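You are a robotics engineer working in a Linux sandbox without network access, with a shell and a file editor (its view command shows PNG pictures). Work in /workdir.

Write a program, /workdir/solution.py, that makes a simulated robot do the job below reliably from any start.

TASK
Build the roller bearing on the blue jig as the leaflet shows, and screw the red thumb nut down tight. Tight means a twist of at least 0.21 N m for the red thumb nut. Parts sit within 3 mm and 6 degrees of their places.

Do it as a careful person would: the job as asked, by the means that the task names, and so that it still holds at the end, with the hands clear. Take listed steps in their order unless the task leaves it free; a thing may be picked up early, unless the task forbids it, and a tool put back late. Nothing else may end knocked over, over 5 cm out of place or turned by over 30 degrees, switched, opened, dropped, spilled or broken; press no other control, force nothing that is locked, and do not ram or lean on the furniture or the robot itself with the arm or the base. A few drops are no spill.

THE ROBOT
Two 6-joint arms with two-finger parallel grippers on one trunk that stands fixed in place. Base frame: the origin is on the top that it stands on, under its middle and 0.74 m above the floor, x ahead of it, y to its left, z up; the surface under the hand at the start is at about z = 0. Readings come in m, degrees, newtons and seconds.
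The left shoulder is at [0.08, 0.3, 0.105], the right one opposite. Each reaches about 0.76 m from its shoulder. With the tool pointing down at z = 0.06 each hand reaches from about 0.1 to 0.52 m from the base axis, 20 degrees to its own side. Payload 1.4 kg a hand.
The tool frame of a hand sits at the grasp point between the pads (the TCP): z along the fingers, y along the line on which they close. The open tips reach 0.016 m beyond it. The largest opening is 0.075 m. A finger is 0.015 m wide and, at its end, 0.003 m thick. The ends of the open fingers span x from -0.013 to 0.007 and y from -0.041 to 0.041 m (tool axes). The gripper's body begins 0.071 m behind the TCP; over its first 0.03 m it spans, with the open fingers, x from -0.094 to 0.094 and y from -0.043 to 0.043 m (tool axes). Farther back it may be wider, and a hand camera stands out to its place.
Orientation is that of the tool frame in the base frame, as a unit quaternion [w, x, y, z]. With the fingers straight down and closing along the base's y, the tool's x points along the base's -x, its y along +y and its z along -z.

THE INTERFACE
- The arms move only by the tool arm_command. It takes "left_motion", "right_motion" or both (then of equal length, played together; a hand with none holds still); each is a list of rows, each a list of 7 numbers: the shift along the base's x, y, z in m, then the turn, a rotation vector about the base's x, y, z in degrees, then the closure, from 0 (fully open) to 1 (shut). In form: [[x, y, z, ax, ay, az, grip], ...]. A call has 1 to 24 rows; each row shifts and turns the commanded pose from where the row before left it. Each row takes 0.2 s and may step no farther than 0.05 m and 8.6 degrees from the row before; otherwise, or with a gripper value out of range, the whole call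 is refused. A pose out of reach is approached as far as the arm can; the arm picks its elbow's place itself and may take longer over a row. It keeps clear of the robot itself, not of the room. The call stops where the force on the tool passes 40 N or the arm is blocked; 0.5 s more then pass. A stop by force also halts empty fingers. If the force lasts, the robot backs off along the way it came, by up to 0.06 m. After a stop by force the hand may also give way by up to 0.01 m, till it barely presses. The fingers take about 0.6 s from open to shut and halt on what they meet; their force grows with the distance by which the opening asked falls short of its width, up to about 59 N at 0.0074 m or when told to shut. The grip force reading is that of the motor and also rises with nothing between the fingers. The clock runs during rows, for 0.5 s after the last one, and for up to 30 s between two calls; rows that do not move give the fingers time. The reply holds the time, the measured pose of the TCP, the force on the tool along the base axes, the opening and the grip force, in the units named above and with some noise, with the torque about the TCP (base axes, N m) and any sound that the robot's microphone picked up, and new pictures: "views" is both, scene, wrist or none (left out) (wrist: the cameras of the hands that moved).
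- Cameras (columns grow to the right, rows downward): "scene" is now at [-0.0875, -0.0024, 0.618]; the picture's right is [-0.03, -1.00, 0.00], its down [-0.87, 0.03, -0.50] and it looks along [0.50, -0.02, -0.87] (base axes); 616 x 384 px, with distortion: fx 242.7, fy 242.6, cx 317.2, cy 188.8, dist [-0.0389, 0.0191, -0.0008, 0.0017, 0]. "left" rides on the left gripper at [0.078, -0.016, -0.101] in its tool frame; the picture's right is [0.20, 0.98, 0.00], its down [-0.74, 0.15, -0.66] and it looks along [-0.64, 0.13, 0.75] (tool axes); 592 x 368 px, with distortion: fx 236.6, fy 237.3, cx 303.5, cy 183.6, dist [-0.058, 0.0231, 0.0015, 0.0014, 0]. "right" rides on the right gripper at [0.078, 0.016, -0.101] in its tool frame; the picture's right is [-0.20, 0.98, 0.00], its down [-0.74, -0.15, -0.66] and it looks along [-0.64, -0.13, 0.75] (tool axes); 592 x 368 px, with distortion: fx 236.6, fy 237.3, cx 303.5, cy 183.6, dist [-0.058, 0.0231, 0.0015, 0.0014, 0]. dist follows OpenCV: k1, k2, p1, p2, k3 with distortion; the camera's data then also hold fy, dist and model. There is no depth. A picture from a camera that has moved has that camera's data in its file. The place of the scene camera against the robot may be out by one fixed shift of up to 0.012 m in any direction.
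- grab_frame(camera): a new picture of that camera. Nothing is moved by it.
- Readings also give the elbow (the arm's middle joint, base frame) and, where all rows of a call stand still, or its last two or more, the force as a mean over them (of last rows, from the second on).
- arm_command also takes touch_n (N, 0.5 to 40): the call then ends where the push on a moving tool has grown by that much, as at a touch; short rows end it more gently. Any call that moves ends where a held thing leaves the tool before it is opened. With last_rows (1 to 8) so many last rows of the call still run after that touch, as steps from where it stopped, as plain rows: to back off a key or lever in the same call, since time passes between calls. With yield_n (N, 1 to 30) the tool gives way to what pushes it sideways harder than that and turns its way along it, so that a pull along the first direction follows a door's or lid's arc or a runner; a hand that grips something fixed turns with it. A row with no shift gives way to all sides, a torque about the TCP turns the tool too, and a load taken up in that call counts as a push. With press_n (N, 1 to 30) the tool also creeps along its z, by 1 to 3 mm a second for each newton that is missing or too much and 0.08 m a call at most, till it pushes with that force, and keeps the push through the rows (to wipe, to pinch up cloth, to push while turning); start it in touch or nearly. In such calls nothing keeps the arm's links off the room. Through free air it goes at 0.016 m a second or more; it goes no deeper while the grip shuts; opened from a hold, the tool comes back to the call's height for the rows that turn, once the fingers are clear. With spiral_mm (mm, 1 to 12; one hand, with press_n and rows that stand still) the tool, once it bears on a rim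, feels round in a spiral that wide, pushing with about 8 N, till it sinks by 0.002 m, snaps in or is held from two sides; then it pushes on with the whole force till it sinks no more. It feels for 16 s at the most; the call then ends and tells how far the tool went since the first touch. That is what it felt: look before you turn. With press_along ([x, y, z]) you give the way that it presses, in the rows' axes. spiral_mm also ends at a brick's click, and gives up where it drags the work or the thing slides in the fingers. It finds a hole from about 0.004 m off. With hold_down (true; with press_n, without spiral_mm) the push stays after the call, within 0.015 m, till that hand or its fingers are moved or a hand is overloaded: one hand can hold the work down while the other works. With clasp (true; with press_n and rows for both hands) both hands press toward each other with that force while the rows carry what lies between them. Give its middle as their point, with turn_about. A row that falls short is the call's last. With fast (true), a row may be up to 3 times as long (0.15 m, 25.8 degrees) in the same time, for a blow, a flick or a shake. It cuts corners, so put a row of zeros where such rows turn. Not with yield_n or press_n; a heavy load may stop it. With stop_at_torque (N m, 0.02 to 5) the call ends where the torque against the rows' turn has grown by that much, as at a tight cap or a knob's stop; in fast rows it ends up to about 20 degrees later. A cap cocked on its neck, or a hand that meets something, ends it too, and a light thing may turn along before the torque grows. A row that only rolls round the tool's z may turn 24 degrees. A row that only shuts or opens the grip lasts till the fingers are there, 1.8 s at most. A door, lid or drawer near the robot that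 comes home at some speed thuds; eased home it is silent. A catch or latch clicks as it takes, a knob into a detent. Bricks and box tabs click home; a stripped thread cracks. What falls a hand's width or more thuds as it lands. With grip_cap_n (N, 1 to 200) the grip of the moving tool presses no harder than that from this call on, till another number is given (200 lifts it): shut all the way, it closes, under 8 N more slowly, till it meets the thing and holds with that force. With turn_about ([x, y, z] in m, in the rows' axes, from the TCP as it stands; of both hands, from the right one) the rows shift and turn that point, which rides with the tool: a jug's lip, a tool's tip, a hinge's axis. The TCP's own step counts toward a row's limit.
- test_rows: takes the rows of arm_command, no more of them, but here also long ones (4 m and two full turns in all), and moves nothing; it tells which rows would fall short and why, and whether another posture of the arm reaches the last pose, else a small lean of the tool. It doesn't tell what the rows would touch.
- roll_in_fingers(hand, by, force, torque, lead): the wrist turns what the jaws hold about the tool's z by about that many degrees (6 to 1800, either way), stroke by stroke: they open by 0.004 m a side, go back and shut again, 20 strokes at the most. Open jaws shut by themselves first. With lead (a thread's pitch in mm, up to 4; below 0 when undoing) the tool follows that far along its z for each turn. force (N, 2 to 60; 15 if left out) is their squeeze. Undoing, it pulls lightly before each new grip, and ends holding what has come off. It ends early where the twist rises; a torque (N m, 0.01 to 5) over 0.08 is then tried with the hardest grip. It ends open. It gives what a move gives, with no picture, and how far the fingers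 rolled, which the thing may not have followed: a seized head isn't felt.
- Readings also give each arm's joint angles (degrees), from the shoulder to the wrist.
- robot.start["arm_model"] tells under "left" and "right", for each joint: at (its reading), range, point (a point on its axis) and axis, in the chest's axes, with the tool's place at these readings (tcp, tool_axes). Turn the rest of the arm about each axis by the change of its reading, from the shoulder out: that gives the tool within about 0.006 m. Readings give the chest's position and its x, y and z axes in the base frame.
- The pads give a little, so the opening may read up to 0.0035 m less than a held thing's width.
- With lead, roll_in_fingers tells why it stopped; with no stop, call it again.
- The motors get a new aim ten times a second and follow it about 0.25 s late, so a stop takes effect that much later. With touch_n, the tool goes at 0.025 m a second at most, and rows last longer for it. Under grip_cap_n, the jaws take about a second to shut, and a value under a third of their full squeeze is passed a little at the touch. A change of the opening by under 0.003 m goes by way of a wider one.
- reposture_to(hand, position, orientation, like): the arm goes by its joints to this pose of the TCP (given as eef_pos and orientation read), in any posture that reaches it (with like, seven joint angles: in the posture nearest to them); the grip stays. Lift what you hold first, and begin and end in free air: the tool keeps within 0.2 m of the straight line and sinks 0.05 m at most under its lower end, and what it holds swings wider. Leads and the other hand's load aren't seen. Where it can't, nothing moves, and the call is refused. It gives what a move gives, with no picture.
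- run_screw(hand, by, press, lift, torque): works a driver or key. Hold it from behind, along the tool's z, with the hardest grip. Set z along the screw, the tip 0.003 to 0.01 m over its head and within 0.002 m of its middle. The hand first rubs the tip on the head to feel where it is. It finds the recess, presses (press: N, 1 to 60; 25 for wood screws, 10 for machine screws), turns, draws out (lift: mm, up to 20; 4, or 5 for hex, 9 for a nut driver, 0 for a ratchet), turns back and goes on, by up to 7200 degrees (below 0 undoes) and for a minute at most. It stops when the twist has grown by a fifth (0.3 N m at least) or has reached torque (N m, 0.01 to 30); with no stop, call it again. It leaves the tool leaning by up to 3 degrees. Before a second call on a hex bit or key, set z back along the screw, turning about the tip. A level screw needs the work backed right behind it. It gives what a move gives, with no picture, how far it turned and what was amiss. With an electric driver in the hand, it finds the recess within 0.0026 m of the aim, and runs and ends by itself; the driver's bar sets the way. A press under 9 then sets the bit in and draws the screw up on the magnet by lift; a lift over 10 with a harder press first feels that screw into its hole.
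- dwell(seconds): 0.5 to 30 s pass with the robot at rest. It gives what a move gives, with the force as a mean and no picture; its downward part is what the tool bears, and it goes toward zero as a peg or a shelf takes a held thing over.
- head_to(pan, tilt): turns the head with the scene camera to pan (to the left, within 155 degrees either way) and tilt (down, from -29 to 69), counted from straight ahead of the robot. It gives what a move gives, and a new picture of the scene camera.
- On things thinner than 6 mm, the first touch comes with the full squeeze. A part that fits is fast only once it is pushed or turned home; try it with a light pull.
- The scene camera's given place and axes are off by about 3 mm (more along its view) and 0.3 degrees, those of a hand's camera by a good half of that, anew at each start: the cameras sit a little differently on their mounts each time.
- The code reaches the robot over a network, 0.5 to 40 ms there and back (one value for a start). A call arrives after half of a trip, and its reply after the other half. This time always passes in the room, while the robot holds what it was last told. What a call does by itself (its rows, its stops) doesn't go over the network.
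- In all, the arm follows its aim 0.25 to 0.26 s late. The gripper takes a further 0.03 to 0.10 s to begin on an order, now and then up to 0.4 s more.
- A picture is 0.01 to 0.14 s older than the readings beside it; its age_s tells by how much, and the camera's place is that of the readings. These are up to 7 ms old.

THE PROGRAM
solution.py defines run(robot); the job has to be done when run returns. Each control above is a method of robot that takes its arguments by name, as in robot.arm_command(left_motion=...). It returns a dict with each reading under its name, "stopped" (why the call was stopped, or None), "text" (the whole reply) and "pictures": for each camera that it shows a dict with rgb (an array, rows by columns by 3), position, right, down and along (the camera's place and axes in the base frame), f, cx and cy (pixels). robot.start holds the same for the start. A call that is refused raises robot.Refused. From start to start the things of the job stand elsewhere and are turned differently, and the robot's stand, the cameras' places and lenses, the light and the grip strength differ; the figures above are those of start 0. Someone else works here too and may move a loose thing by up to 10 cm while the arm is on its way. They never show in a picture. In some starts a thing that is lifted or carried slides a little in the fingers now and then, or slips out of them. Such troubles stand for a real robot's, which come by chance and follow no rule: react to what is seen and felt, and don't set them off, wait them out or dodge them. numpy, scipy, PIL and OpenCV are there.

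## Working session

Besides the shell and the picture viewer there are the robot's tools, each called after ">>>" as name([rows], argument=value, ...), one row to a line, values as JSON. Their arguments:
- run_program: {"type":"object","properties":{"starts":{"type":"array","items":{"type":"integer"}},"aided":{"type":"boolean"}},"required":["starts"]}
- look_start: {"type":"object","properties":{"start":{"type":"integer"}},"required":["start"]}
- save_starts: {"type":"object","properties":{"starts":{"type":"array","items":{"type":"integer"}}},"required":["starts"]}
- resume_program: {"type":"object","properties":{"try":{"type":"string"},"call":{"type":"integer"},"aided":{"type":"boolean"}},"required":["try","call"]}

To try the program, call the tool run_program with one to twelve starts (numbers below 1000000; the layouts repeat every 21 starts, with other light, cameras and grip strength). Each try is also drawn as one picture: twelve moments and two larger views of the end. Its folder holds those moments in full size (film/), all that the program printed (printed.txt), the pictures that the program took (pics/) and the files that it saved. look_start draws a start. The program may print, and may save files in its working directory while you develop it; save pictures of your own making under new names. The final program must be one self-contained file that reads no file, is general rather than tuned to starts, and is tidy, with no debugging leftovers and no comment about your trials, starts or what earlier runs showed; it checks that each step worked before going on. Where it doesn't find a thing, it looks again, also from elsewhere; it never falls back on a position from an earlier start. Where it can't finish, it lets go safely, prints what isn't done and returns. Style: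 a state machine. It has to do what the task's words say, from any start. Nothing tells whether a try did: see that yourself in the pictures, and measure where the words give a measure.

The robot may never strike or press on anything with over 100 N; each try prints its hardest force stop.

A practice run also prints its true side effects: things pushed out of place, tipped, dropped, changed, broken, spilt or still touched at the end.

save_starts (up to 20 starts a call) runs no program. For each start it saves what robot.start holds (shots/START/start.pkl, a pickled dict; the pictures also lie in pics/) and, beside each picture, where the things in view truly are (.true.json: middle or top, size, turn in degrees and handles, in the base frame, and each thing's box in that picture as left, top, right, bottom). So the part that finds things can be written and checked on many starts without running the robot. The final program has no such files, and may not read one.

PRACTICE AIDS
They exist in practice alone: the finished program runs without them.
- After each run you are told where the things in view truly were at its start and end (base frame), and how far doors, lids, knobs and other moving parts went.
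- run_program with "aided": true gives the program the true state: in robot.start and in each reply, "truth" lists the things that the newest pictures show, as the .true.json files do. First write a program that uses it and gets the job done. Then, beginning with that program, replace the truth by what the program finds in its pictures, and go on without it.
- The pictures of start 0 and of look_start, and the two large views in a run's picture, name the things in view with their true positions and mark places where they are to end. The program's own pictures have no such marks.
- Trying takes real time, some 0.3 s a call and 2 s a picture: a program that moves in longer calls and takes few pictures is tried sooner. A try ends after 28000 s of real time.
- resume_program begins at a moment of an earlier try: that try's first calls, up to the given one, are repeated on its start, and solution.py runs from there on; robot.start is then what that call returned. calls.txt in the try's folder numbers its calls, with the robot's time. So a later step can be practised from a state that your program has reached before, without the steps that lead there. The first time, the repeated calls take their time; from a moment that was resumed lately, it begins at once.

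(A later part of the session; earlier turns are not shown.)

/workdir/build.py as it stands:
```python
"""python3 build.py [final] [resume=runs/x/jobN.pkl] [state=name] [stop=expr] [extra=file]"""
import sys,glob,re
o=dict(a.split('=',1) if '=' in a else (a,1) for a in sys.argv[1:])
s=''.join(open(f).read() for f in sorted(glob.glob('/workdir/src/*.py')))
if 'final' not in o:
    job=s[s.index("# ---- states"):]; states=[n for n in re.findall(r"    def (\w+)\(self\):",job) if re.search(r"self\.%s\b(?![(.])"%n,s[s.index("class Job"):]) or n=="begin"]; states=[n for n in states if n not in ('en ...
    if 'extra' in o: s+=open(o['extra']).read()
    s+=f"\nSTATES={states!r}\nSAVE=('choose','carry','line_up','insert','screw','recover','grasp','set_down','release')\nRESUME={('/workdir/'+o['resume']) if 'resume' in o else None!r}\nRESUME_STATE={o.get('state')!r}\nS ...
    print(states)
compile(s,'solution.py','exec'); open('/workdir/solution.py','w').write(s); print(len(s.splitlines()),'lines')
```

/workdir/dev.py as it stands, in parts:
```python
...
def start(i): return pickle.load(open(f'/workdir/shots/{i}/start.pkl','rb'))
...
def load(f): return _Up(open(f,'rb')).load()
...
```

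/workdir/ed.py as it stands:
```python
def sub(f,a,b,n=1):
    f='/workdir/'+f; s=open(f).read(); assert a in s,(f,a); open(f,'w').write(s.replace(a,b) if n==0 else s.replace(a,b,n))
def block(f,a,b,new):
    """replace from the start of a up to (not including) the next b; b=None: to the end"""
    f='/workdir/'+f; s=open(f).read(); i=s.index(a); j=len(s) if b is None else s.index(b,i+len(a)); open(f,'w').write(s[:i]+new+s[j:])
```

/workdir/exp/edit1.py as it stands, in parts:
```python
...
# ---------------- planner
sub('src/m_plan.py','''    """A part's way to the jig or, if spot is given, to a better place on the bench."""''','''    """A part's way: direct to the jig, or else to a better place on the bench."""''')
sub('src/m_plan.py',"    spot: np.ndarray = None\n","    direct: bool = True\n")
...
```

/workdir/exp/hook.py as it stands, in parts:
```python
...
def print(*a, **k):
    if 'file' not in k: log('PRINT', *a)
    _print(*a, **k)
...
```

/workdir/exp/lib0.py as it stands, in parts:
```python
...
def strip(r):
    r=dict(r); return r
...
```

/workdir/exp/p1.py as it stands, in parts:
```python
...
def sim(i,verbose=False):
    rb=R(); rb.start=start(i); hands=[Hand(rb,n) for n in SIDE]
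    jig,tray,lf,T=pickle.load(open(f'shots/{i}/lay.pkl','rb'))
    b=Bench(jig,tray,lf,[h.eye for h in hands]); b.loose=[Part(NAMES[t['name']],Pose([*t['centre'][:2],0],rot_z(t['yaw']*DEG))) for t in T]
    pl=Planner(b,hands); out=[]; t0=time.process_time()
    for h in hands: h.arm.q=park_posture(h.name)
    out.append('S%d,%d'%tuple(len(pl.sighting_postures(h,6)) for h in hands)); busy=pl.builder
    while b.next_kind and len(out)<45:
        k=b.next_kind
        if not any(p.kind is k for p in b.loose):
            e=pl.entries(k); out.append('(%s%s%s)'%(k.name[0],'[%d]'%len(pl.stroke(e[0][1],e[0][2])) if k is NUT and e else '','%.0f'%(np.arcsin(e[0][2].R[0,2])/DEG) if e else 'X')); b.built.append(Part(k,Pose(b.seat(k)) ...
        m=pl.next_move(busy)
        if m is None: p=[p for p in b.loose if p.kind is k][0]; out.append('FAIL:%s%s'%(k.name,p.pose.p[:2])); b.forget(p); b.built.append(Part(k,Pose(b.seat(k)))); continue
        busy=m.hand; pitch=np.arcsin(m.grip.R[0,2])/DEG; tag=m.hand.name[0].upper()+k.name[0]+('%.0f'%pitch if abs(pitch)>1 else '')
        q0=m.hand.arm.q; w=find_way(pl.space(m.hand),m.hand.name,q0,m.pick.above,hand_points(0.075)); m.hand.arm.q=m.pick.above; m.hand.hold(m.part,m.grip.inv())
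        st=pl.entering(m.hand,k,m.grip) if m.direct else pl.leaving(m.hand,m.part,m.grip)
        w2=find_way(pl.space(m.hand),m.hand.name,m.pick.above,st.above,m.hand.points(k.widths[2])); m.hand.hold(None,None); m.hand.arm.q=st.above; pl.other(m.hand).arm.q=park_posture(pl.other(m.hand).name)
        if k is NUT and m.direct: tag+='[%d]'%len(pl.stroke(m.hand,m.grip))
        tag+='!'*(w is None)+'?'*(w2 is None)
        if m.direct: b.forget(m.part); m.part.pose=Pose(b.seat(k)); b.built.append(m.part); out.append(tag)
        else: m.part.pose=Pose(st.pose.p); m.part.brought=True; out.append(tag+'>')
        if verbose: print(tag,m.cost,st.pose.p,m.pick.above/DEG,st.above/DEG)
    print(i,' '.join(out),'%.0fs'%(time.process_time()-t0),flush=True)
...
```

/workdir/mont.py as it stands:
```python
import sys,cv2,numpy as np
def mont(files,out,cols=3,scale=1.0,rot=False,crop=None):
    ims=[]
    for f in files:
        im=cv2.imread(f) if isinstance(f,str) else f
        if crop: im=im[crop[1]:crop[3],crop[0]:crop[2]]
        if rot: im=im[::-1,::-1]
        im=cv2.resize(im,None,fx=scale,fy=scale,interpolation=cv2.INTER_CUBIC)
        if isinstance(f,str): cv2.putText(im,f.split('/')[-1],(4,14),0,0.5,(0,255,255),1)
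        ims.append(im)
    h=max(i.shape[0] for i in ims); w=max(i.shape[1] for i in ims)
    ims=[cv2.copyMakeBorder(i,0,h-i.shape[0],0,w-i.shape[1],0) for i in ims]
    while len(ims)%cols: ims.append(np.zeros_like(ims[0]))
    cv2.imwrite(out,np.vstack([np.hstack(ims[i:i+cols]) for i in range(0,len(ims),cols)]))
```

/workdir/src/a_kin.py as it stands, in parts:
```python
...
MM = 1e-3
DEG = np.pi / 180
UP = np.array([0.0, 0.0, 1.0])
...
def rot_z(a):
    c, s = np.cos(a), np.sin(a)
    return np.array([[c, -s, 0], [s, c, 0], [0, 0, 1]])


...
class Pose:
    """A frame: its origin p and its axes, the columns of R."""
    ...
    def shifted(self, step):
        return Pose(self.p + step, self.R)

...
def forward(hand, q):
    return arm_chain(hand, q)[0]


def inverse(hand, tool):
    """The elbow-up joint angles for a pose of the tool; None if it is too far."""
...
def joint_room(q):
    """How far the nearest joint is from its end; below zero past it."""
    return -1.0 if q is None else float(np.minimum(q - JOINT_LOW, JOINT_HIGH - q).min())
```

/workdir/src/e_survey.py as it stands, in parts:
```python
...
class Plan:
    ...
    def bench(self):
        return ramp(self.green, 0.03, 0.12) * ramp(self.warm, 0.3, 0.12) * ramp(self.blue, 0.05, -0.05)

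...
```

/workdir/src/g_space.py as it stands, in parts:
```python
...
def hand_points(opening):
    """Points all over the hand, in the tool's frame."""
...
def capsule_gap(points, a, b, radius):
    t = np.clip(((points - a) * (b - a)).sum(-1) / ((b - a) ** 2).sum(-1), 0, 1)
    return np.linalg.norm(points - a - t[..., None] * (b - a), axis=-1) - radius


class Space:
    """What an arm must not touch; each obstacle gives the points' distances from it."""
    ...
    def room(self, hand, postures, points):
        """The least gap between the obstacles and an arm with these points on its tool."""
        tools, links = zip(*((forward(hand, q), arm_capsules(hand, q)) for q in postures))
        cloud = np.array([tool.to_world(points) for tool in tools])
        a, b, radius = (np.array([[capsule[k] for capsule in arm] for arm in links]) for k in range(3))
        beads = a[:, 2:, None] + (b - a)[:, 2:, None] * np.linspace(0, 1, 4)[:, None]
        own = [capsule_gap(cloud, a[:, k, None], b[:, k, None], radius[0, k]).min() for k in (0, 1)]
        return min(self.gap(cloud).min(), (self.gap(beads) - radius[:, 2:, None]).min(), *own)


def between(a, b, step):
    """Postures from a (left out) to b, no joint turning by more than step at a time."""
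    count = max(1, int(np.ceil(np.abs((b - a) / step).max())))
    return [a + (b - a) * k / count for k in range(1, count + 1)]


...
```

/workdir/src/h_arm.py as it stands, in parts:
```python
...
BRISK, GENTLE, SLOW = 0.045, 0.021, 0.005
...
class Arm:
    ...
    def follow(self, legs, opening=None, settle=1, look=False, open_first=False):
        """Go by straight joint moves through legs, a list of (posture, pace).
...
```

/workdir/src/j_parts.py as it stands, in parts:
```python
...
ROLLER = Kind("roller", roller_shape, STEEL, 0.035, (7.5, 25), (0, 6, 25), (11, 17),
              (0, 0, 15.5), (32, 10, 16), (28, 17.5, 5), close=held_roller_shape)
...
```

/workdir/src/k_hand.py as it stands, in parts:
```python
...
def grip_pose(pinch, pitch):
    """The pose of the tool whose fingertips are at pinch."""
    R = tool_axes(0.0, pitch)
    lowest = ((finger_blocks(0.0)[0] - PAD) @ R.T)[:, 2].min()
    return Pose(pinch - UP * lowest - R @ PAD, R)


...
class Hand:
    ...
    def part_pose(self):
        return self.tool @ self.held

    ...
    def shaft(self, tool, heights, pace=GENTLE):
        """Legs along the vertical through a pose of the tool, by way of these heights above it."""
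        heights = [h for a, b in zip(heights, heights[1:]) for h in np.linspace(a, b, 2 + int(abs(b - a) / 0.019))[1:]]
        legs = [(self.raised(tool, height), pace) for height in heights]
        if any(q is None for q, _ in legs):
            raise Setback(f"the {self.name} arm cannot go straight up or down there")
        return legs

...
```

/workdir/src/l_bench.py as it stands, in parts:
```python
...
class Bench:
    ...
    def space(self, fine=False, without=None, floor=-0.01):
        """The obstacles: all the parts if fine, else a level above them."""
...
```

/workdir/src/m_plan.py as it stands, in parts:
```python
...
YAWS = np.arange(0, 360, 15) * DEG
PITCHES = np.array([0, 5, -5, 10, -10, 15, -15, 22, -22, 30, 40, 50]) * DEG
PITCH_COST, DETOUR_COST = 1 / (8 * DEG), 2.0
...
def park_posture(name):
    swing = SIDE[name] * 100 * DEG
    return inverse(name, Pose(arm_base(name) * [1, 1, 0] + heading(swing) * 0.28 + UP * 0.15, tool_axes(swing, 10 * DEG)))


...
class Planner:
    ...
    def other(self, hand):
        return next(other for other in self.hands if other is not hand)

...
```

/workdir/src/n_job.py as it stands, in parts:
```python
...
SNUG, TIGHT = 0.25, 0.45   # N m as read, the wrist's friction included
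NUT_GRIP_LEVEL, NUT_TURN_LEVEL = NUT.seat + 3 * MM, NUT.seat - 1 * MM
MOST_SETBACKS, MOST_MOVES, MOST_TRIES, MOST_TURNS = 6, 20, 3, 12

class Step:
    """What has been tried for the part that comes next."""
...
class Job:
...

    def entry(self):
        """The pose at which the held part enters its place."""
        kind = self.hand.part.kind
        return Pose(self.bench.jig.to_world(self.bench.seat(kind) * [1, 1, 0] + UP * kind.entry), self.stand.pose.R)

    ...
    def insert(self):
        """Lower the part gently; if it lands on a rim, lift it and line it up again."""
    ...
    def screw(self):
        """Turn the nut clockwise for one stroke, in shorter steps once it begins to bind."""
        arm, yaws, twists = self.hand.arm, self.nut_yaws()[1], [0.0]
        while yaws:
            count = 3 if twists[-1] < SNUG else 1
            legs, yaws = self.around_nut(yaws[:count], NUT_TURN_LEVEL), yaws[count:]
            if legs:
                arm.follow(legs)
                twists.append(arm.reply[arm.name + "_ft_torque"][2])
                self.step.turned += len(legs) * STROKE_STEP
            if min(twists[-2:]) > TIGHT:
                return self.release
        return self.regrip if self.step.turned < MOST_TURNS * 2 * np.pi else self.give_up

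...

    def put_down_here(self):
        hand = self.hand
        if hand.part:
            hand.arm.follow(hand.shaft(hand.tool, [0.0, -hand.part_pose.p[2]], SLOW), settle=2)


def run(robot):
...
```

```bash
cd /workdir && cat > exp/p2.py <<'EOF'
import sys; sys.path.insert(0,'/workdir/exp')
exec(open('/workdir/exp/p1.py').read().split("if __name__")[0])
_fw=find_way
def find_way(space,hand,a,b,points,margin=0.012):
    w=_fw(space,hand,a,b,points,margin)
    if w is None:
        print('  fail',hand,'from',(a/DEG).round(),forward(hand,a).p.round(3),'room %.3f'%space.room(hand,[a],points),'to',(b/DEG).round(),forward(hand,b).p.round(3),'room %.3f'%space.room(hand,[b],points))
        print('     along',np.round([space.room(hand,[q],points)*1e3 for q in between(a,b,np.abs(b-a).max()/14)]))
    return w
for i in map(int,sys.argv[1:]): sim(i)
EOF
(python3 exp/p2.py 0 1 5 6 > v/p1a.txt 2>&1 & python3 exp/p2.py 7 11 15 > v/p1b.txt 2>&1; wait); cat v/p1a.txt v/p1b.txt | cut -c1-220
python3 - <<'EOF'
import sys; sys.path.insert(0,'/workdir')
from dev import *
for i in (2,8):
    jig,tray,lf,T=pickle.load(open(f'shots/{i}/lay.pkl','rb'))
    print(i,'jig',jig.p,jig.yaw/DEG,'tray',tray.p,'leaflet',lf.p,lf.yaw/DEG); print([(t['name'][:6],*np.round(t['centre'][:2],3).tolist()) for t in T])
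mont(['shots/2/pics/000_scene.png','shots/8/pics/000_scene.png'],'v/a.png',2,1.3)
EOF
```

```text
  fail left from [100.   2.   6.  72.   0.  -0.] [0.011 0.576 0.15 ] room 0.092 to [-75.  51. -45.  53. -27.  37.] [ 0.155 -0.259  0.087] room -0.036
     along [ 91.  89.  87.  84.  80.  76.  40.  -7. -14.   3. -29. -67. -57. -36.]
  fail left from [-75.  51. -45.  53. -27.  37.] [ 0.155 -0.259  0.087] room -0.036 to [-78.  -5.  35.  21.  -8.   9.] [ 0.12  -0.053  0.087] room 0.006
     along [-43. -51. -57. -59. -60. -55. -51. -46. -41. -33. -22. -11.   2.   6.]
0 S6,6 Li Lc Lr Lr Lr Lr Lr Lr Lr Rr Rr15 Rr Rr Lr40!?> Lr Lo (a0) Lc (t[31]0) 22s
  fail left from [100.   2.   6.  72.   0.  -0.] [0.011 0.576 0.15 ] room 0.092 to [-70.  24.  -7.  72.   0.   5.] [ 0.18  -0.015  0.087] room -0.066
     along [ 89.  86.  82.  78.  74.  70.  65.  61.  48.  16. -14. -61. -59. -66.]
  fail left from [-70.  24.  -7.  72.   0.   5.] [ 0.18  -0.015  0.087] room -0.066 to [-21.  15.  -3.  78.   0. -51.] [0.342 0.157 0.125] room -0.019
     along [-69. -61. -63. -63. -68. -71. -73. -64. -69. -65. -57. -46. -33. -19.]
1 S6,6 Li Lc Lr Lr Lr Lr Lr Lr Lr-5 Lr-10 Rr22> Rr> Rr> Rr> Lr!? Lr Lr Lr Lo La (c0) (t[31]0) 17s
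  fail right from [ 18.  44. -37.  86.   6.  33.] [ 0.429 -0.136  0.087] room 0.014 to [  70.   48.  -50.   86.  -10. -110.] [0.293 0.146 0.125] room -0.057
     along [  15.   15.   16.   12.   -8.  -33.  -55.  -67.  -74.  -96. -106.  -85.  -61.  -57.]
5 S6,6 Li-10 Lc Lr Lr Lr Lr Lr Lr Lr Lr Lr Lr-5 Rr-10? Rr> Lr Lo La (c0) (t[31]0) 12s
  fail left from [-62.  14.   8.  68.   0.  -2.] [0.195 0.045 0.087] room -0.055 to [-21.  15.  -2.  77.   0. -51.] [0.34  0.156 0.125] room 0.015
     along [-56. -58. -63. -61. -67. -66. -55. -42. -28. -13.  -0.   7.   9.  15.]
6 S6,6 Li Lc Lr Lr Lr Lr Lr Lr Lr Lr Rr-5> Rr> Rr> Rr> Lr? Lr Lr Lr Lo La (c0) (t[31]0) 15s
  fail left from [-71.  28. -11.  74.   0.   4.] [ 0.18  -0.03   0.087] room -0.055 to [ -24.   -1.   16.   75.    0. -114.] [0.303 0.149 0.125] room 0.015
     along [-60. -64. -69. -72. -72. -70. -66. -58. -46. -30. -11.  -0.   7.  15.]
7 S6,6 Li Lc Lr Lr Lr Lr Lr Lr Rr> Rr> Rr30> Rr> Rr> Rr> Lr? Lr Lr Lr Lr Lr Lo La (c0) (t[31]0) 17s
  fail left from [100.   2.   6.  72.   0.  -0.] [0.011 0.576 0.15 ] room 0.092 to [-75.  29. -13.  74.   0.  -0.] [ 0.15  -0.045  0.087] room -0.058
     along [ 90.  87.  83.  80.  76.  72.  68.  63.  47.  -2. -52. -62. -60. -58.]
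  fail left from [-75.  29. -13.  74.   0.  -0.] [ 0.15  -0.045  0.087] room -0.058 to [-28.  21. -10.  79.   0. -58.] [0.345 0.106 0.125] room -0.034
     along [-72. -73. -62. -66. -69. -70. -73. -62. -69. -67. -63. -55. -45. -34.]
11 S6,6 Li Lc Lr Lr Lr Lr Lr Lr Lr Lr Rr> Rr> Rr> Lr!? Lr Lr Lr30> Lr Lo La-15 (c0) (t[31]0) 19s
  fail right from [ 27.  42. -33.  86.  -3. -18.] [ 0.414 -0.147  0.087] room 0.014 to [  71.   46.  -47.   85.  -10. -110.] [0.288 0.144 0.125] room -0.059
     along [  16.   18.   -2.  -26.  -46.  -57.  -58.  -75.  -93. -109.  -96.  -78.  -57.  -59.]
15 S6,6 Li Lc Lr Lr Lr Lr Lr Lr Lr Lr Lr Lr Rr-10? Rr> Lr Lo La (c0) (t[31]0) 13s
2 jig [ 0.3256 -0.179   0.    ] 0.20178851028774508 tray [ 0.3066 -0.4025  0.    ] leaflet [ 0.5397 -0.1539  0.    ] -3.119041830667099
[('bearin', 0.459, -0.132), ('bearin', 0.151, -0.349), ('bearin', 0.53, -0.526), ('bearin', 0.11, -0.182), ('bearin', 0.347, -0.599), ('bearin', 0.211, -0.536), ('bearin', 0.459, -0.299), ('bearin', 0.202, -0.377), ('bearin', 0.401, -0.508), ('bearin', 0.472, -0.067), ('bearin', 0.21, -0.207), ('bearin', 0.38, -0.589), ('ribbed', 0.183, 0.17), ('brass ', 0.172, -0.04), ('wide o', 0.382, 0.097), ('thin a', 0.385, -0.046)]
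8 jig [ 0.4651 -0.0713  0.    ] -0.19754182531017964 tray [ 0.2445 -0.0507  0.    ] leaflet [ 0.5128 -0.2848  0.    ] -87.50835368306194
[('bearin', 0.573, -0.084), ('bearin', 0.359, -0.223), ('bearin', 0.528, 0.066), ('bearin', 0.084, -0.027), ('bearin', 0.213, 0.132), ('bearin', 0.465, 0.163), ('bearin', 0.315, -0.24), ('bearin', 0.34, -0.183), ('bearin', 0.375, -0.161), ('bearin', 0.168, -0.229), ('bearin', 0.214, -0.253), ('bearin', 0.472, -0.2), ('ribbed', 0.626, 0.06), ('brass ', 0.543, -0.209), ('wide o', 0.802, -0.09), ('thin a', 0.748, 0.12)]
```

View /workdir/v/a.png

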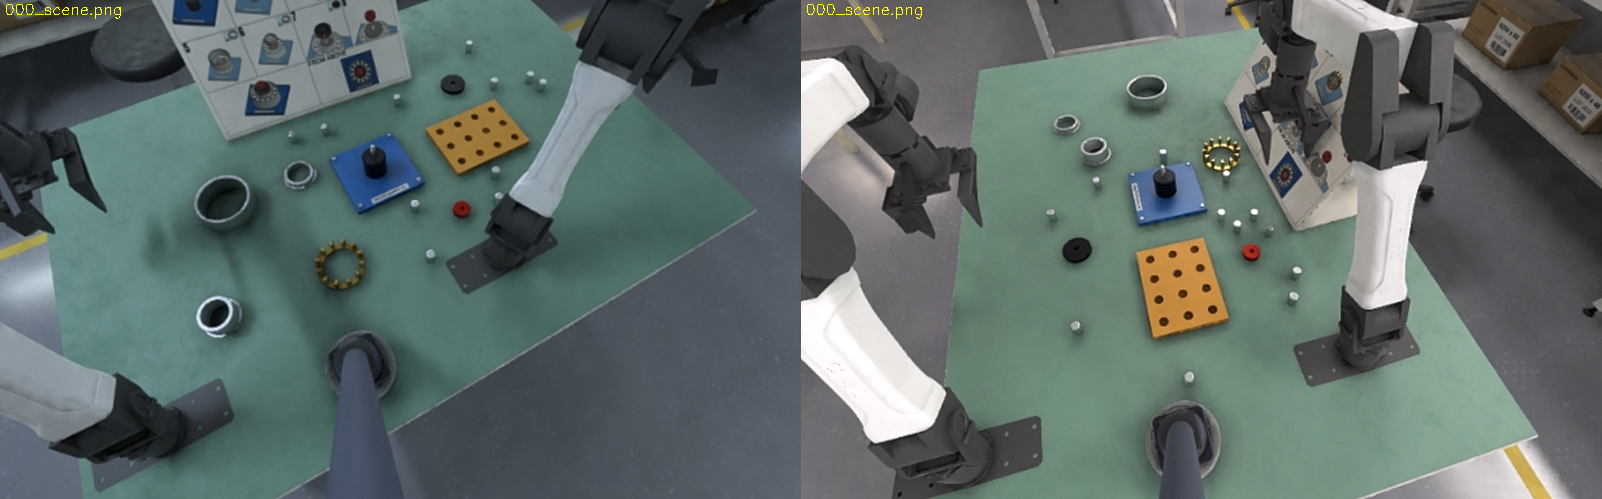

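```bash
cd /workdir && python3 - <<'EOF'
s=open('/workdir/exp/p1.py').read()
s=s.replace("        q0=m.hand.arm.q;","        pl.other(m.hand).arm.q=park_posture(pl.other(m.hand).name); q0=m.hand.arm.q;")
open('/workdir/exp/p1.py','w').write(s)
EOF
python3 - <<'EOF'
import sys; sys.path.insert(0,'/workdir')
from dev import *
p=np.array([0.151,-0.349,0]); out=np.arctan2(-0.049,0.091)
pts=hand_points(0.032); sp=Space(-0.01)
res=[]
for pitch in range(-40,51,5):
    g=grip_pose(ROLLER.pinch,pitch*DEG)
    for yaw in range(-180,180,10):
        t=Pose(p,rot_z(out+yaw*DEG))@g; q=inverse('right',t); q2=inverse('right',t.shifted(UP*0.055))
        if q is None: continue
        res.append((min(sp.room('right',[q],pts[pts[:,2]<-0.06]),0.02),pitch,yaw,joint_room(q)/DEG,joint_room(q2)/DEG,sp.room('right',[q2],pts[pts[:,2]<-0.06]),(q/DEG).round()))
for r in sorted([r for r in res if r[3]>0],key=lambda r:-r[0])[:12]: print(r)
print(start(2)['arm_model']['right'])
EOF
```

```text
(np.float64(0.005977563651134478), -40, 10, 13.404811417562081, 0.6662107442763443, np.float64(0.0025782241543982343), array([-22.,  20.,  36.,  75.,  -3.,  -3.]))
(np.float64(0.00597756365113445), -40, -10, 13.404811417562081, 0.6662107442763443, np.float64(0.002578224154398248), array([-34.,  20.,  36.,  75.,   3.,   3.]))
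(np.float64(0.004821539950356349), -40, 0, 13.26339078663193, 0.5563073717698651, np.float64(0.0011389322203199936), array([-28.,  20.,  35.,  75.,   0.,   0.]))
(np.float64(0.004037335648932987), -30, -70, 21.72573746571488, 6.881529478686222, np.float64(0.01059128901244398), array([-67.,  -0.,  50.,  66.,  15.,  27.]))
(np.float64(0.004037335648932945), -30, 70, 21.72573746571488, 6.881529478686222, np.float64(0.010591289012443945), array([ 11.,  -0.,  50.,  66., -15., -27.]))
(np.float64(0.002810403234833496), -25, 70, 22.68888430554948, 7.790630702285795, np.float64(0.010703370169755692), array([  9.,  -6.,  52.,  65., -13., -30.]))
(np.float64(0.002810403234833475), -25, -70, 22.688884305549493, 7.7906307022858075, np.float64(0.010703370169755672), array([-65.,  -6.,  52.,  65.,  13.,  30.]))
(np.float64(0.0027734538078518223), -35, 70, 20.600667558096834, 5.931096035487543, np.float64(0.006552616392511625), array([ 12.,   5.,  49.,  67., -16., -25.]))
(np.float64(0.002773453807851739), -35, -70, 20.600667558096823, 5.93109603548753, np.float64(0.006552616392511597), array([-69.,   5.,  49.,  67.,  16.,  25.]))
(np.float64(0.0024563599547834866), -40, 80, 20.660825989636617, 5.731371406571056, np.float64(0.005659601555480037), array([ 20.,   8.,  50.,  67., -20., -25.]))
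(np.float64(0.0024563599547834103), -40, -80, 20.660825989636603, 5.7313714065710695, np.float64(0.005659601555480037), array([-77.,   8.,  50.,  67.,  20.,  25.]))
(np.float64(0.0023609205029552216), -35, 80, 21.7032325988154, 6.552031606674753, np.float64(0.004095923083982121), array([ 19.,   2.,  52.,  66., -18., -28.]))
{'at': [-62.43, 22.64, 0.0, 79.46, 78.05, 90.54, -61.19], 'range': [[-148.0, 173.0], [-88.0, 118.0], [0.0, 0.0], [2.0, 175.0], [-88.0, 88.0], [2.0, 178.0], [-118.0, 118.0]], 'point': [[0.06, -0.3, -0.0409], [0.0693, -0.3177, 0.0], [0.0693, -0.3177, 0.0], [0.1163, -0.4078, 0.2437], [0.233, -0.6313, 0.251], [0.2512, -0.6662, 0.1769], [0.2326, -0.6312, 0.1417]], 'axis': [[0.0, 0.0, 1.0], [0.8864, 0.4628, 0.0], [0.0, 0.0, 0.0], [0.8864, 0.4628, 0.0], [0.8864, 0.4628, 0.0], [-0.4628, 0.8864, 0.0026], [-0.0096, -0.0021, -1.0]], 'slides': [False, False, False, False, False, False, False], 'tcp': [0.1873, -0.6306, 0.0111], 'tool_axes': [[-0.9997, 0.0217, 0.0095], [0.0217, 0.9998, -0.0023], [-0.0096, -0.0021, -1.0]]}
```

```bash
cd /workdir && python3 - <<'EOF'
from ed import *
sub('src/g_space.py',"own = [capsule_gap(cloud, a[:, k, None], b[:, k, None], radius[0, k]).min() for k in (0, 1)]","own = [capsule_gap(cloud, a[:, k, None], b[:, k, None], radius[0, k] - 9 * MM).min() for k in (0, 1)]")
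sub('src/m_plan.py',"22, -22, 30, 40, 50]","22, -22, 30, -30, 40, 50]")
EOF
python3 exp/p1.py 2 | tail -6
cat > callno.py <<'EOF'
"""python3 callno.py run hookcall -> number in calls.txt"""
import sys,re
run,n=sys.argv[1],int(sys.argv[2])
t=[float(m.group(2)) for l in open(f'/workdir/runs/{run}/trace.txt') if (m:=re.match(r'\[\s*(\d+)\s+([\d.]+)\]',l)) and int(m.group(1))==n][0]
print([l.strip() for l in open(f'/workdir/runs/{run}/calls.txt') if l[0].isdigit() and abs(float(l.split()[1])-t)<0.11])
EOF
python3 callno.py 017_start1 282; python3 callno.py 013_start1 248; ls runs/017_start1/job* runs/013_start1/job24*
cat > exp/x_p.py <<'EOF'
def PATCH(job):
    job.step=Step()
EOF
python3 build.py resume=runs/017_start1/job282.pkl extra=exp/x_p.py
```

```text
Rr 0.24967696746992205 [ 0.2934 -0.1606  0.04  ] [-56.0391   2.6552  20.5561  66.7887   0.       3.9609] [ 40.0108   0.8347  13.7602  75.4051   0.     -79.9892]
Rr22 0.7052332739637515 [ 0.33 -0.54  0.  ] [-25.4577  49.7329 -47.8051  66.1348  -1.7      4.2128] [-41.3767   8.4428  14.1639  45.4331  -1.3565   3.3601]
Rr 0.0409580351042716 [ 0.3577 -0.1974  0.04  ] [-41.9989  30.2523 -15.186   74.9337   0.       3.0011] [15.0004 17.6759 -5.9062 78.2303  0.     30.0004]
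Ro 0.2529313772637782 [ 0.3256 -0.179   0.042 ] [ 46.0669  44.6416 -39.7159  83.5813   0.1436  91.0687] [15.1568 13.076  -1.0521 77.9761  0.      0.1568]
Ra 0.001915155525202794 [ 0.3256 -0.179   0.0565] [ 38.6816  44.5602 -36.6008  82.0406   0.      -6.3184] [25.2095 13.9111  0.9075 75.1814  0.     -4.7905]
2 S2,6 Ri Rc Rr Rr Rr Rr Rr Rr Rr Rr Rr Rr Rr-30> Rr Rr22> Rr Ro Ra (c0) (t[31]0) 18s
['282 650.7 s arm_command']
['248 574.6 s arm_command']
runs/013_start1/job242.pkl
runs/013_start1/job244.pkl
runs/013_start1/job246.pkl
runs/013_start1/job247.pkl
runs/013_start1/job248.pkl
runs/017_start1/job253.pkl
runs/017_start1/job254.pkl
runs/017_start1/job262.pkl
runs/017_start1/job264.pkl
runs/017_start1/job265.pkl
runs/017_start1/job267.pkl
runs/017_start1/job268.pkl
runs/017_start1/job269.pkl
runs/017_start1/job273.pkl
runs/017_start1/job275.pkl
runs/017_start1/job279.pkl
runs/017_start1/job281.pkl
runs/017_start1/job282.pkl
runs/017_start1/job284.pkl
runs/017_start1/job288.pkl
runs/017_start1/job289.pkl
runs/017_start1/job293.pkl
runs/017_start1/job294.pkl
['begin', 'survey', 'scan', 'choose', 'approach', 'grasp', 'set_down', 'carry', 'line_up', 'insert', 'screw', 'regrip', 'release', 'inspect', 'press', 'recover', 'finish', 'give_up', 'put_down_here']
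2348 lines
```

>>> resume_program(try="017_start1", call=282, aided=true)

```text
start 1: the program ran to its end; ended at 988 s after 157 calls; force stops 0; side effects: none; picture: runs/024_start1/film.png
truly, at the start (base frame, m): bearing roller middle [0.2, -0.022, 0.013], turned 37.0 degrees; bearing roller middle [0.229, 0.047, 0.013], turned 94.0 degrees; bearing roller middle [0.439, -0.025, 0.013], turned 6.0 degrees; bearing roller middle [0.551, -0.164, 0.013], turned 70.0 degrees; bearing roller middle [0.398, -0.084, 0.013], turned 27.0 degrees; bearing roller middle [0.108, 0.003, 0.013], turned 28.0 degrees; bearing roller middle [0.115, 0.147, 0.013], turned -97.0 degrees; bearing roller middle [0.411, -0.265, 0.013], turned -48.0 degrees; bearing roller middle [0.24, -0.23, 0.013], turned 154.0 degrees; bearing roller middle [0.297, 0.017, 0.013], turned -137.0 degrees; bearing roller middle [0.158, -0.03, 0.013], turned 67.0 degrees; bearing roller middle [0.402, -0.215, 0.013], turned -143.0 degrees; ribbed inner ring middle [0.194, 0.2, 0.016], turned -9.0 degrees; brass cage middle [0.35, 0.315, 0.013], turned -83.0 degrees; wide outer ring middle [0.374, 0.475, 0.018], turned 77.0 degrees; thin angle ring middle [0.221, 0.383, 0.007], turned 82.0 degrees
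truly, at the end (base frame, m): bearing roller middle [0.355, 0.023, 0.007], turned 25.0 degrees; bearing roller middle [0.288, 0.101, 0.03], turned 1.0 degrees; bearing roller middle [0.339, 0.087, 0.03], turned -97.0 degrees; bearing roller middle [0.288, 0.138, 0.03], turned -175.0 degrees; bearing roller middle [0.301, 0.153, 0.031], turned 12.0 degrees; bearing roller middle [0.352, 0.138, 0.03], turned 119.0 degrees; bearing roller middle [0.357, 0.119, 0.03], turned -56.0 degrees; bearing roller middle [0.411, -0.265, 0.013], turned -48.0 degrees; bearing roller middle [0.375, 0.17, 0.019], turned -2.0 degrees; bearing roller middle [0.281, 0.119, 0.03], turned 138.0 degrees; bearing roller middle [0.323, 0.236, 0.007], turned 95.0 degrees; bearing roller middle [0.302, 0.088, 0.03], turned -115.0 degrees; ribbed inner ring middle [0.32, 0.12, 0.028], turned 34.0 degrees; brass cage middle [0.32, 0.119, 0.025], turned -120.0 degrees; thin angle ring middle [0.32, 0.12, 0.05], turned 22.0 degrees; clamp disc middle [0.32, 0.12, 0.062], turned -151.0 degrees
The bearing is built and the thumb nut is tight.
calls 439 built 18
```

```bash
cd /workdir && grep -v "miss \|fit sight\|look bias" runs/024_start1/trace.txt | cut -c1-170 | awk 'NR<75 || /==/ && NR<400' | head -110; tail -42 runs/024_start1/trace.txt | grep -v " miss " | cut -c1-170
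```

```text
[282  650.6] == choose 17
[282  650.6]    built [('inn', array([ 0.78, -0.42]), 0.1), ('cag', array([-0.85,  0.25]), 3.0)] jig [314.29 116.47   0.  ] -0.5
[282  650.6]    move ('right', 'thumb nut', array([ 460.54, -196.23,    0.  ]), 'pitch 0', 'cost 0.01', 'q', array([ 14.61,  45.34, -35.93,  78.7 ,   2.  ,  -1.5 ]), 'dir
[282  650.6] == approach 17
[283  656.7]     arm_command left 17 p [  8.3 572.4 150.1] w 74.9 F [0.1, 2.5, 1.6] T 0.06 5.9s
[284  662.0]     arm_command right 23 p [ 466.1 -184.3   67.3] w 49.5 F [-2.5, -0.6, -0.9] T -0.03 7.3s
[284  662.0] == grasp 17
[285  664.6]     arm_command right 9 p [ 468.7 -191.3   22. ] w 49.5 F [-0.9, 0.7, 0.2] T -0.01 2.7s
[285  664.6]       swung [-0.15  0.01  0.45] part-goal [ 0.18 -1.38 -1.02] q [ 14.32  43.68 -22.74  65.69   1.92  -1.71]
[286  665.7]     arm_command right 3 p [ 468.3 -189.2   22.7] w 49.5 F [1.8, -0.4, 0.9] T -0.03 1.2s
[287  666.8]     arm_command right 3 p [ 467.9 -189.5   22.5] w 49.5 F [-0.7, 0.3, -0.9] T 0.03 1.2s
[288  668.0]     arm_command right 3 p [ 467.9 -189.5   22.6] w 49.5 F [-2.0, 1.3, -1.3] T 0.02 1.2s
[289  669.1]     arm_command right 3 p [ 467.9 -189.5   22.6] w 49.5 F [-0.6, -0.3, -0.5] T -0.01 1.2s
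[290  670.2]     arm_command right 3 p [ 467.9 -189.5   22.7] w 49.5 F [-0.6, 0.2, -0.4] T -0.03 1.2s
[291  671.4]     arm_command right 3 p [ 468.  -189.3   22.8] w 49.5 F [1.3, -0.4, -0.5] T 0.0 1.2s
[292  672.5]     arm_command right 3 p [ 468.1 -189.2   22.8] w 49.5 F [1.3, 0.2, 0.5] T -0.02 1.2s
[293  673.6]     arm_command right 3 p [ 468.1 -189.5   22.8] w 49.5 F [-0.8, 0.3, -0.9] T -0.01 1.2s
[294  675.0]     arm_command right 1 p [ 467.8 -189.2   22.7] w 30.8 F [-1.8, -0.6, 0.2] T 0.03 3.2s
[294  675.0]       fit grasp close_nut_shape sup 0.70 n 31 d [-0.72  0.63 -0.31] [-0.    0.04 -0.  ]
[294  675.0]       held [-0.1   0.66 18.86] [  0.28   0.37 -57.29] vs plan [-0.    0.79 -1.14]
[294  675.0] == set_down 17
[295  679.5]     arm_command right 18 p [161.8 -21.4  65.6] w 30.8 F [0.8, 1.2, -0.2] T 0.02 8.7s
[296  682.3]     arm_command right 10 p [161.3 -19.5  25.3] w 30.8 F [0.0, 0.4, 8.8] T 0.02 4.0s
[297  684.4]     arm_command right 7 p [162.7 -18.6  74.4] w 42.7 F [0.9, 0.8, -0.3] T -0.01 2.3s
[297  684.4] == choose 17
[297  684.4]    built [('inn', array([ 0.78, -0.42]), 0.1), ('cag', array([-0.85,  0.25]), 3.0)] jig [314.2  116.45   0.  ] -0.5
[297  684.4]    move ('left', 'thumb nut', array([163.13, -35.2 ,   0.  ]), 'pitch 0', 'cost 0.94', 'q', array([-72.41,  28.28, -10.9 ,  70.78,  -0.75,   4.67]), 'direct'
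[297  684.4] == approach 17
[298  690.6]     arm_command right 20 p [   7.3 -583.3  156.1] w 74.5 F [-0.9, -2.0, 1.6] T -0.07 5.9s
[299  696.2]     arm_command left 24 p [203.7 -29.8  82.9] w 50.0 F [-1.6, 2.3, -0.4] T -0.04 5.4s
[300  697.6]     arm_command left 4 p [164.5 -45.7  78.2] w 50.0 F [-0.3, 1.0, -0.6] T 0.0 3.1s
[300  697.6] == grasp 17
[301  700.3]     arm_command left 9 p [176.8 -37.   21.8] w 50.0 F [-0.3, -1.2, 0.9] T -0.04 2.7s
[301  700.3]       swung [-0.21 -0.24 -0.39] part-goal [ 0.73  1.69 -1.05] q [-71.3   31.17  -1.63  60.21  -0.59   5.67]
[302  701.5]     arm_command left 3 p [176.3 -36.9  22.2] w 50.0 F [1.2, -0.3, 0.0] T 0.02 1.2s
[303  702.6]     arm_command left 3 p [176.3 -37.   22.3] w 50.0 F [-0.2, 0.0, -0.8] T 0.04 1.2s
[304  703.7]     arm_command left 3 p [176.3 -37.3  22.7] w 50.0 F [0.2, -0.5, -0.9] T 0.01 1.2s
[305  704.8]     arm_command left 3 p [176.2 -37.4  23.1] w 50.0 F [-0.5, -1.3, 0.7] T 0.0 1.2s
[306  706.3]     arm_command left 1 p [176.6 -37.4  23.1] w 30.4 F [0.4, -1.0, 0.3] T -0.01 3.0s
[306  706.3]       fit grasp close_nut_shape sup 0.87 n 39 d [0.09 0.39 0.55] [-0.03 -0.01  0.  ]
[306  706.3]       held [-0.27  0.18 19.16] [  0.54   0.04 -57.29] vs plan [-0.09  0.19 -0.84]
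[306  706.3] == carry 17
[307  710.1]     arm_command left 14 p [322.9 117.2 116.5] w 30.4 F [0.1, -0.6, -1.2] T -0.02 6.1s
[307  710.1]       fit measure_held close_nut_shape sup 0.78 n 35 d [-0.02 -0.01  0.31] [-0.13 -0.17  0.  ]
[308  712.4]     arm_command left 8 p [318.8 115.9 105.5] w 30.4 F [0.4, -0.3, -0.3] T 0.0 4.4s
[308  712.4] == line_up 17
[308  712.4]       fit measure_held close_nut_shape sup 0.78 n 35 d [-0.19  0.19  0.3 ] [-0.11 -0.08 -0.  ]
[308  712.4]       swung [ 1.07 -0.1   0.78] part-goal [-1.5  -2.    5.71] tilt [-1.    1.02] q [-34.31  18.94  -3.29  73.49  -1.02  -4.2 ]
[309  713.8]     arm_command left 3 p [320.6 116.5 105.2] w 30.4 F [1.3, 0.9, -0.4] T 0.0 2.0s
[310  714.9]     arm_command left 3 p [320.4 118.2 105.3] w 30.4 F [0.3, -1.2, 0.2] T 0.0 1.6s
[311  716.0]     arm_command left 3 p [320.7 118.6 105.3] w 30.3 F [0.3, -0.5, 0.5] T 0.03 1.7s
[312  717.2]     arm_command left 3 p [320.4 118.1 105.3] w 30.3 F [-0.2, -0.3, -0.4] T 0.01 1.7s
[313  717.9]     arm_command left 1 p [320.4 118.  105.3] w 30.3 F [1.0, -0.5, -0.4] T -0.01 2.3s
[313  717.9]       fit measure_held close_nut_shape sup 0.91 n 41 d [-0.17  0.04  0.25] [-0.09 -0.06 -0.  ]
[313  717.9]       swung [ 1.11 -0.13 -0.02] part-goal [-0.14  0.17  5.93] tilt [-1.57  0.47] q [-34.29  18.93  -3.26  73.41  -0.18  -4.18]
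[314  719.3]     arm_command left 3 p [321.5 117.1 105.2] w 30.3 F [0.4, -0.4, 0.1] T 0.03 1.8s
[315  720.4]     arm_command left 3 p [320.8 117.5 105.4] w 30.3 F [0.1, 0.1, -1.0] T -0.03 1.5s
[315  720.4] == insert 17
[315  720.4]       swung [ 1.52 -0.01 -0.01] part-goal [ 0.44 -0.26  8.02] tilt [-1.76  0.5 ] q [-34.33  18.92  -3.29  73.31  -0.12  -4.2 ]
[316  722.8]     arm_command left 9 p [321.4 117.   93.1] w 30.3 F [1.7, 0.8, 2.2] T -0.04 3.5s
[316  722.8] == screw 17
[317  724.7]     arm_command left 6 p [322.  116.3  92.7] w 30.3 F [-0.5, -0.6, 3.2] T 0.07 3.5s
[318  726.7]     arm_command left 7 p [321.9 115.3  92.9] w 30.3 F [0.1, 0.1, 4.7] T 0.03 3.2s
[319  728.6]     arm_command left 7 p [321.4 114.2  92.6] w 30.3 F [1.1, -0.1, 5.7] T 0.0 3.2s
[320  730.4]     arm_command left 6 p [320.6 113.5  92.5] w 30.3 F [0.1, 0.2, 4.2] T 0.01 2.9s
[321  732.1]     arm_command left 6 p [320.6 114.6  92.2] w 30.3 F [-0.3, 0.8, 5.8] T 0.05 3.0s
[322  733.2]     arm_command left 3 p [320.1 114.5  92.1] w 30.2 F [-1.4, -0.8, 5.3] T 0.05 4.0s
[322  733.2] == regrip 17
[323  738.9]     arm_command left 24 p [320.6 117.9  91. ] w 50.0 F [1.9, -2.6, 1.1] T -0.02 5.7s
[324  742.5]     arm_command left 15 p [317.2 114.3  91. ] w 50.0 F [1.5, 0.0, 0.9] T -0.01 3.3s
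[325  744.0]     arm_command left 1 p [317.8 114.3  91. ] w 30.3 F [1.7, 0.3, 0.5] T -0.02 2.3s
[325  744.0] == screw 17
[326  745.8]     arm_command left 6 p [318.1 116.6  90.4] w 30.1 F [0.2, -1.1, 1.2] T 0.05 3.9s
[327  747.7]     arm_command left 7 p [317.  116.4  90.3] w 30.1 F [-0.3, 1.2, 1.3] T 0.06 4.1s
[335  761.7] == regrip 17
[338  771.8] == screw 17
[348  789.4] == regrip 17
[351  799.5] == screw 17
[361  817.0] == regrip 17
[364  827.7] == screw 17
[374  845.4] == regrip 17
[377  855.6] == screw 17
[387  873.3] == regrip 17
[390  883.4] == screw 17
[400  900.9] == regrip 17
[403  911.6] == screw 17
[413  929.4] == regrip 17
[416  939.7] == screw 17
[426  957.4] == regrip 17
[429  967.6] == screw 17
[437  980.8] == release 17
[438  983.0] == inspect 17
[438  983.0] == choose 18
[438  983.0] == finish 18
[425  955.7]     arm_command left 6 p [322.5 116.4  86.8] w 30.1 F [2.1, 1.5, 0.8] T 0.04 4.0s
[426  957.4]     arm_command left 6 p [323.1 115.1  86.7] w 30.0 F [0.1, 0.8, 0.6] T 0.05 4.2s
[426  957.4] == regrip 17
[427  963.1]     arm_command left 24 p [316.6 116.6  88.7] w 49.9 F [2.4, -1.6, 0.9] T -0.01 5.8s
[428  966.6]     arm_command left 15 p [313.1 112.6  87.7] w 49.9 F [2.0, -1.5, 0.4] T -0.01 3.4s
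[429  967.6]     arm_command left 1 p [316.7 112.2  87.8] w 30.0 F [1.1, 0.1, 0.6] T -0.02 1.7s
[429  967.6] == screw 17
[430  969.4]     arm_command left 6 p [316.4 114.6  87.3] w 30.0 F [0.9, -0.6, 0.3] T 0.04 4.7s
[431  971.1]     arm_command left 6 p [315.  114.9  87.1] w 30.2 F [1.4, -0.4, 1.6] T 0.07 4.1s
[432  972.8]     arm_command left 6 p [315.1 117.   86.9] w 30.2 F [1.3, 0.2, 1.7] T 0.08 4.1s
[433  974.6]     arm_command left 6 p [315.6 118.4  86.9] w 30.2 F [0.9, 0.0, 0.5] T 0.07 4.3s
[434  976.3]     arm_command left 6 p [316.9 119.7  86.7] w 30.2 F [0.6, 1.8, 0.2] T 0.14 4.8s
[435  978.1]     arm_command left 6 p [318.6 119.9  86.8] w 30.2 F [2.3, 1.8, 1.7] T 0.4 5.9s
[436  979.4]     arm_command left 4 p [319.1 119.8  86.7] w 30.2 F [1.2, 1.3, 1.3] T 0.53 4.6s
[437  980.8]     arm_command left 4 p [319.6 119.2  86.6] w 30.3 F [2.8, 2.9, 0.8] T 0.55 4.5s
[437  980.8] == release 17
[438  983.0]     arm_command left 7 p [313.3 117.1 107.9] w 48.2 F [0.1, 1.0, 0.3] T -0.07 5.0s
[438  983.0] == inspect 17
[438  983.0]       fit sight tray_shape sup 1.00 n 82 d [ 0.13  0.34 -0.1 ] [ 0.05  0.13 -0.05]
[438  983.0]       fit sight jig_shape sup 0.99 n 70 d [-0.13  0.75  0.34] [-0.04 -0.01  0.08]
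[438  983.0]       look bias [ 0.11 -0.61 -0.3 ] [-0.05 -0.01 -0.07]
[438  983.0]       fit seated close_nut_shape sup 0.80 n 48 d [ 0.56 -0.73  0.18] [-0. -0.  0.]
[438  983.0] == choose 18
[438  983.0]    built [('inn', array([ 0.78, -0.42]), 0.1), ('cag', array([-0.85,  0.25]), 3.0)] jig [314.24 116.34   0.  ] -0.5
[438  983.0] == finish 18
[439  988.0]     arm_command left 21 p [  4.  568.3 148.5] w 75.2 F [-0.9, 1.6, 0.6] T -0.02 5.4s
[439  988.0] PRINT The bearing is built and the thumb nut is tight.
[439  988.0] end
```

```bash
cd /workdir && python3 - <<'EOF'
from ed import *
sub('src/n_job.py',"            count = 3 if twists[-1] < SNUG else 1\n","            count = 1 if twists[-1] > SNUG else 3 if self.step.turned > FREE_TURNS * 2 * np.pi else 16\n")
sub('src/n_job.py',"MOST_SETBACKS, MOST_MOVES","FREE_TURNS = 4   # the nut needs more than that to get from the stud's tip to the disc\nMOST_SETBACKS, MOST_MOVES")
sub('src/n_job.py',"    def put_down_here(self):\n        hand = self.hand\n        if hand.part:\n            hand.arm.follow(hand.shaft(hand.tool, [0.0, -hand.part_pose.p[2]], SLOW), settle=2)\n\n","")
sub('src/n_job.py',"    def entry(self):",'''    def put_down_here(self):
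        hand = self.hand
        if hand.part:
            hand.arm.follow(hand.shaft(hand.tool, [0.0, -hand.part_pose.p[2]], SLOW), settle=2)

    def entry(self):''')
EOF
cat > exp/x_p.py <<'EOF'
POCKET_ORDER=(0,1,4,5,6,7,8,10,2,3,9,11)
def PATCH(job):
    job.step=Step(); job.bench.built=job.bench.built[:10]
EOF
python3 build.py resume=runs/013_start1/job248.pkl extra=exp/x_p.py stop="len(job.bench.built)>=15"; tail -12 src/n_job.py
```

```text
['begin', 'survey', 'scan', 'choose', 'approach', 'grasp', 'set_down', 'carry', 'line_up', 'insert', 'screw', 'regrip', 'release', 'inspect', 'press', 'recover', 'finish', 'give_up']
2350 lines
        ways_out += [self.put_down_here, lambda: self.let_go(OVER_STUD, hand.arm.opening + 2 * LET_GO)] if hand else []
        for action in ways_out + [lambda each=each: self.park(each) for each in self.hands]:
            try:
                action()
            except (Setback, self.robot.Refused) as setback:
                print("Setback:", setback)
        print("Not done:", ", ".join(kind.name for kind in STEPS[len(self.bench.built):]))


def run(robot):
    job = Job(robot)
    job.run(job.begin)
```

>>> resume_program(try="013_start1", call=248, aided=true)

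```text
start 1: the program ran to its end; ended at 839 s after 95 calls; force stops 0; side effects: none; picture: runs/025_start1/film.png
truly, at the start (base frame, m): bearing roller middle [0.2, -0.022, 0.013], turned 37.0 degrees; bearing roller middle [0.229, 0.047, 0.013], turned 94.0 degrees; bearing roller middle [0.439, -0.025, 0.013], turned 6.0 degrees; bearing roller middle [0.551, -0.164, 0.013], turned 70.0 degrees; bearing roller middle [0.398, -0.084, 0.013], turned 27.0 degrees; bearing roller middle [0.108, 0.003, 0.013], turned 28.0 degrees; bearing roller middle [0.115, 0.147, 0.013], turned -97.0 degrees; bearing roller middle [0.411, -0.265, 0.013], turned -48.0 degrees; bearing roller middle [0.24, -0.23, 0.013], turned 154.0 degrees; bearing roller middle [0.297, 0.017, 0.013], turned -137.0 degrees; bearing roller middle [0.158, -0.03, 0.013], turned 67.0 degrees; bearing roller middle [0.402, -0.215, 0.013], turned -143.0 degrees; ribbed inner ring middle [0.194, 0.2, 0.016], turned -9.0 degrees; brass cage middle [0.35, 0.315, 0.013], turned -83.0 degrees; wide outer ring middle [0.374, 0.475, 0.018], turned 77.0 degrees; thin angle ring middle [0.221, 0.383, 0.007], turned 82.0 degrees
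truly, at the end (base frame, m): bearing roller middle [0.355, 0.023, 0.007], turned 25.0 degrees; bearing roller middle [0.287, 0.102, 0.03], turned -1.0 degrees; bearing roller middle [0.338, 0.086, 0.03], turned -99.0 degrees; bearing roller middle [0.289, 0.139, 0.03], turned -177.0 degrees; bearing roller middle [0.303, 0.152, 0.03], turned 9.0 degrees; bearing roller middle [0.353, 0.136, 0.03], turned 120.0 degrees; bearing roller middle [0.358, 0.117, 0.03], turned -62.0 degrees; bearing roller middle [0.341, 0.151, 0.03], turned 113.0 degrees; bearing roller middle [0.375, 0.17, 0.019], turned -2.0 degrees; bearing roller middle [0.283, 0.121, 0.03], turned 140.0 degrees; bearing roller middle [0.322, 0.156, 0.03], turned 132.0 degrees; bearing roller middle [0.301, 0.088, 0.03], turned -118.0 degrees; ribbed inner ring middle [0.32, 0.12, 0.028], turned 34.0 degrees; brass cage middle [0.321, 0.119, 0.025], turned -122.0 degrees; wide outer ring middle [0.374, 0.475, 0.018], turned 77.0 degrees; thin angle ring middle [0.221, 0.383, 0.007], turned 82.0 degrees
Setback: the fingers did not get down beside the roller
Setback: the fingers did not get down beside the roller
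Setback: the fingers did not get down beside the roller
Setback: the fingers did not get down beside the roller
Setback: the fingers did not get down beside the roller
Setback: the fingers did not get down beside the roller
Setback: the fingers did not get down beside the roller
Setback: the fingers did not get down beside the roller
Not done: roller, roller, outer ring, angle ring, clamp disc, thumb nut
calls 343 built 12
```

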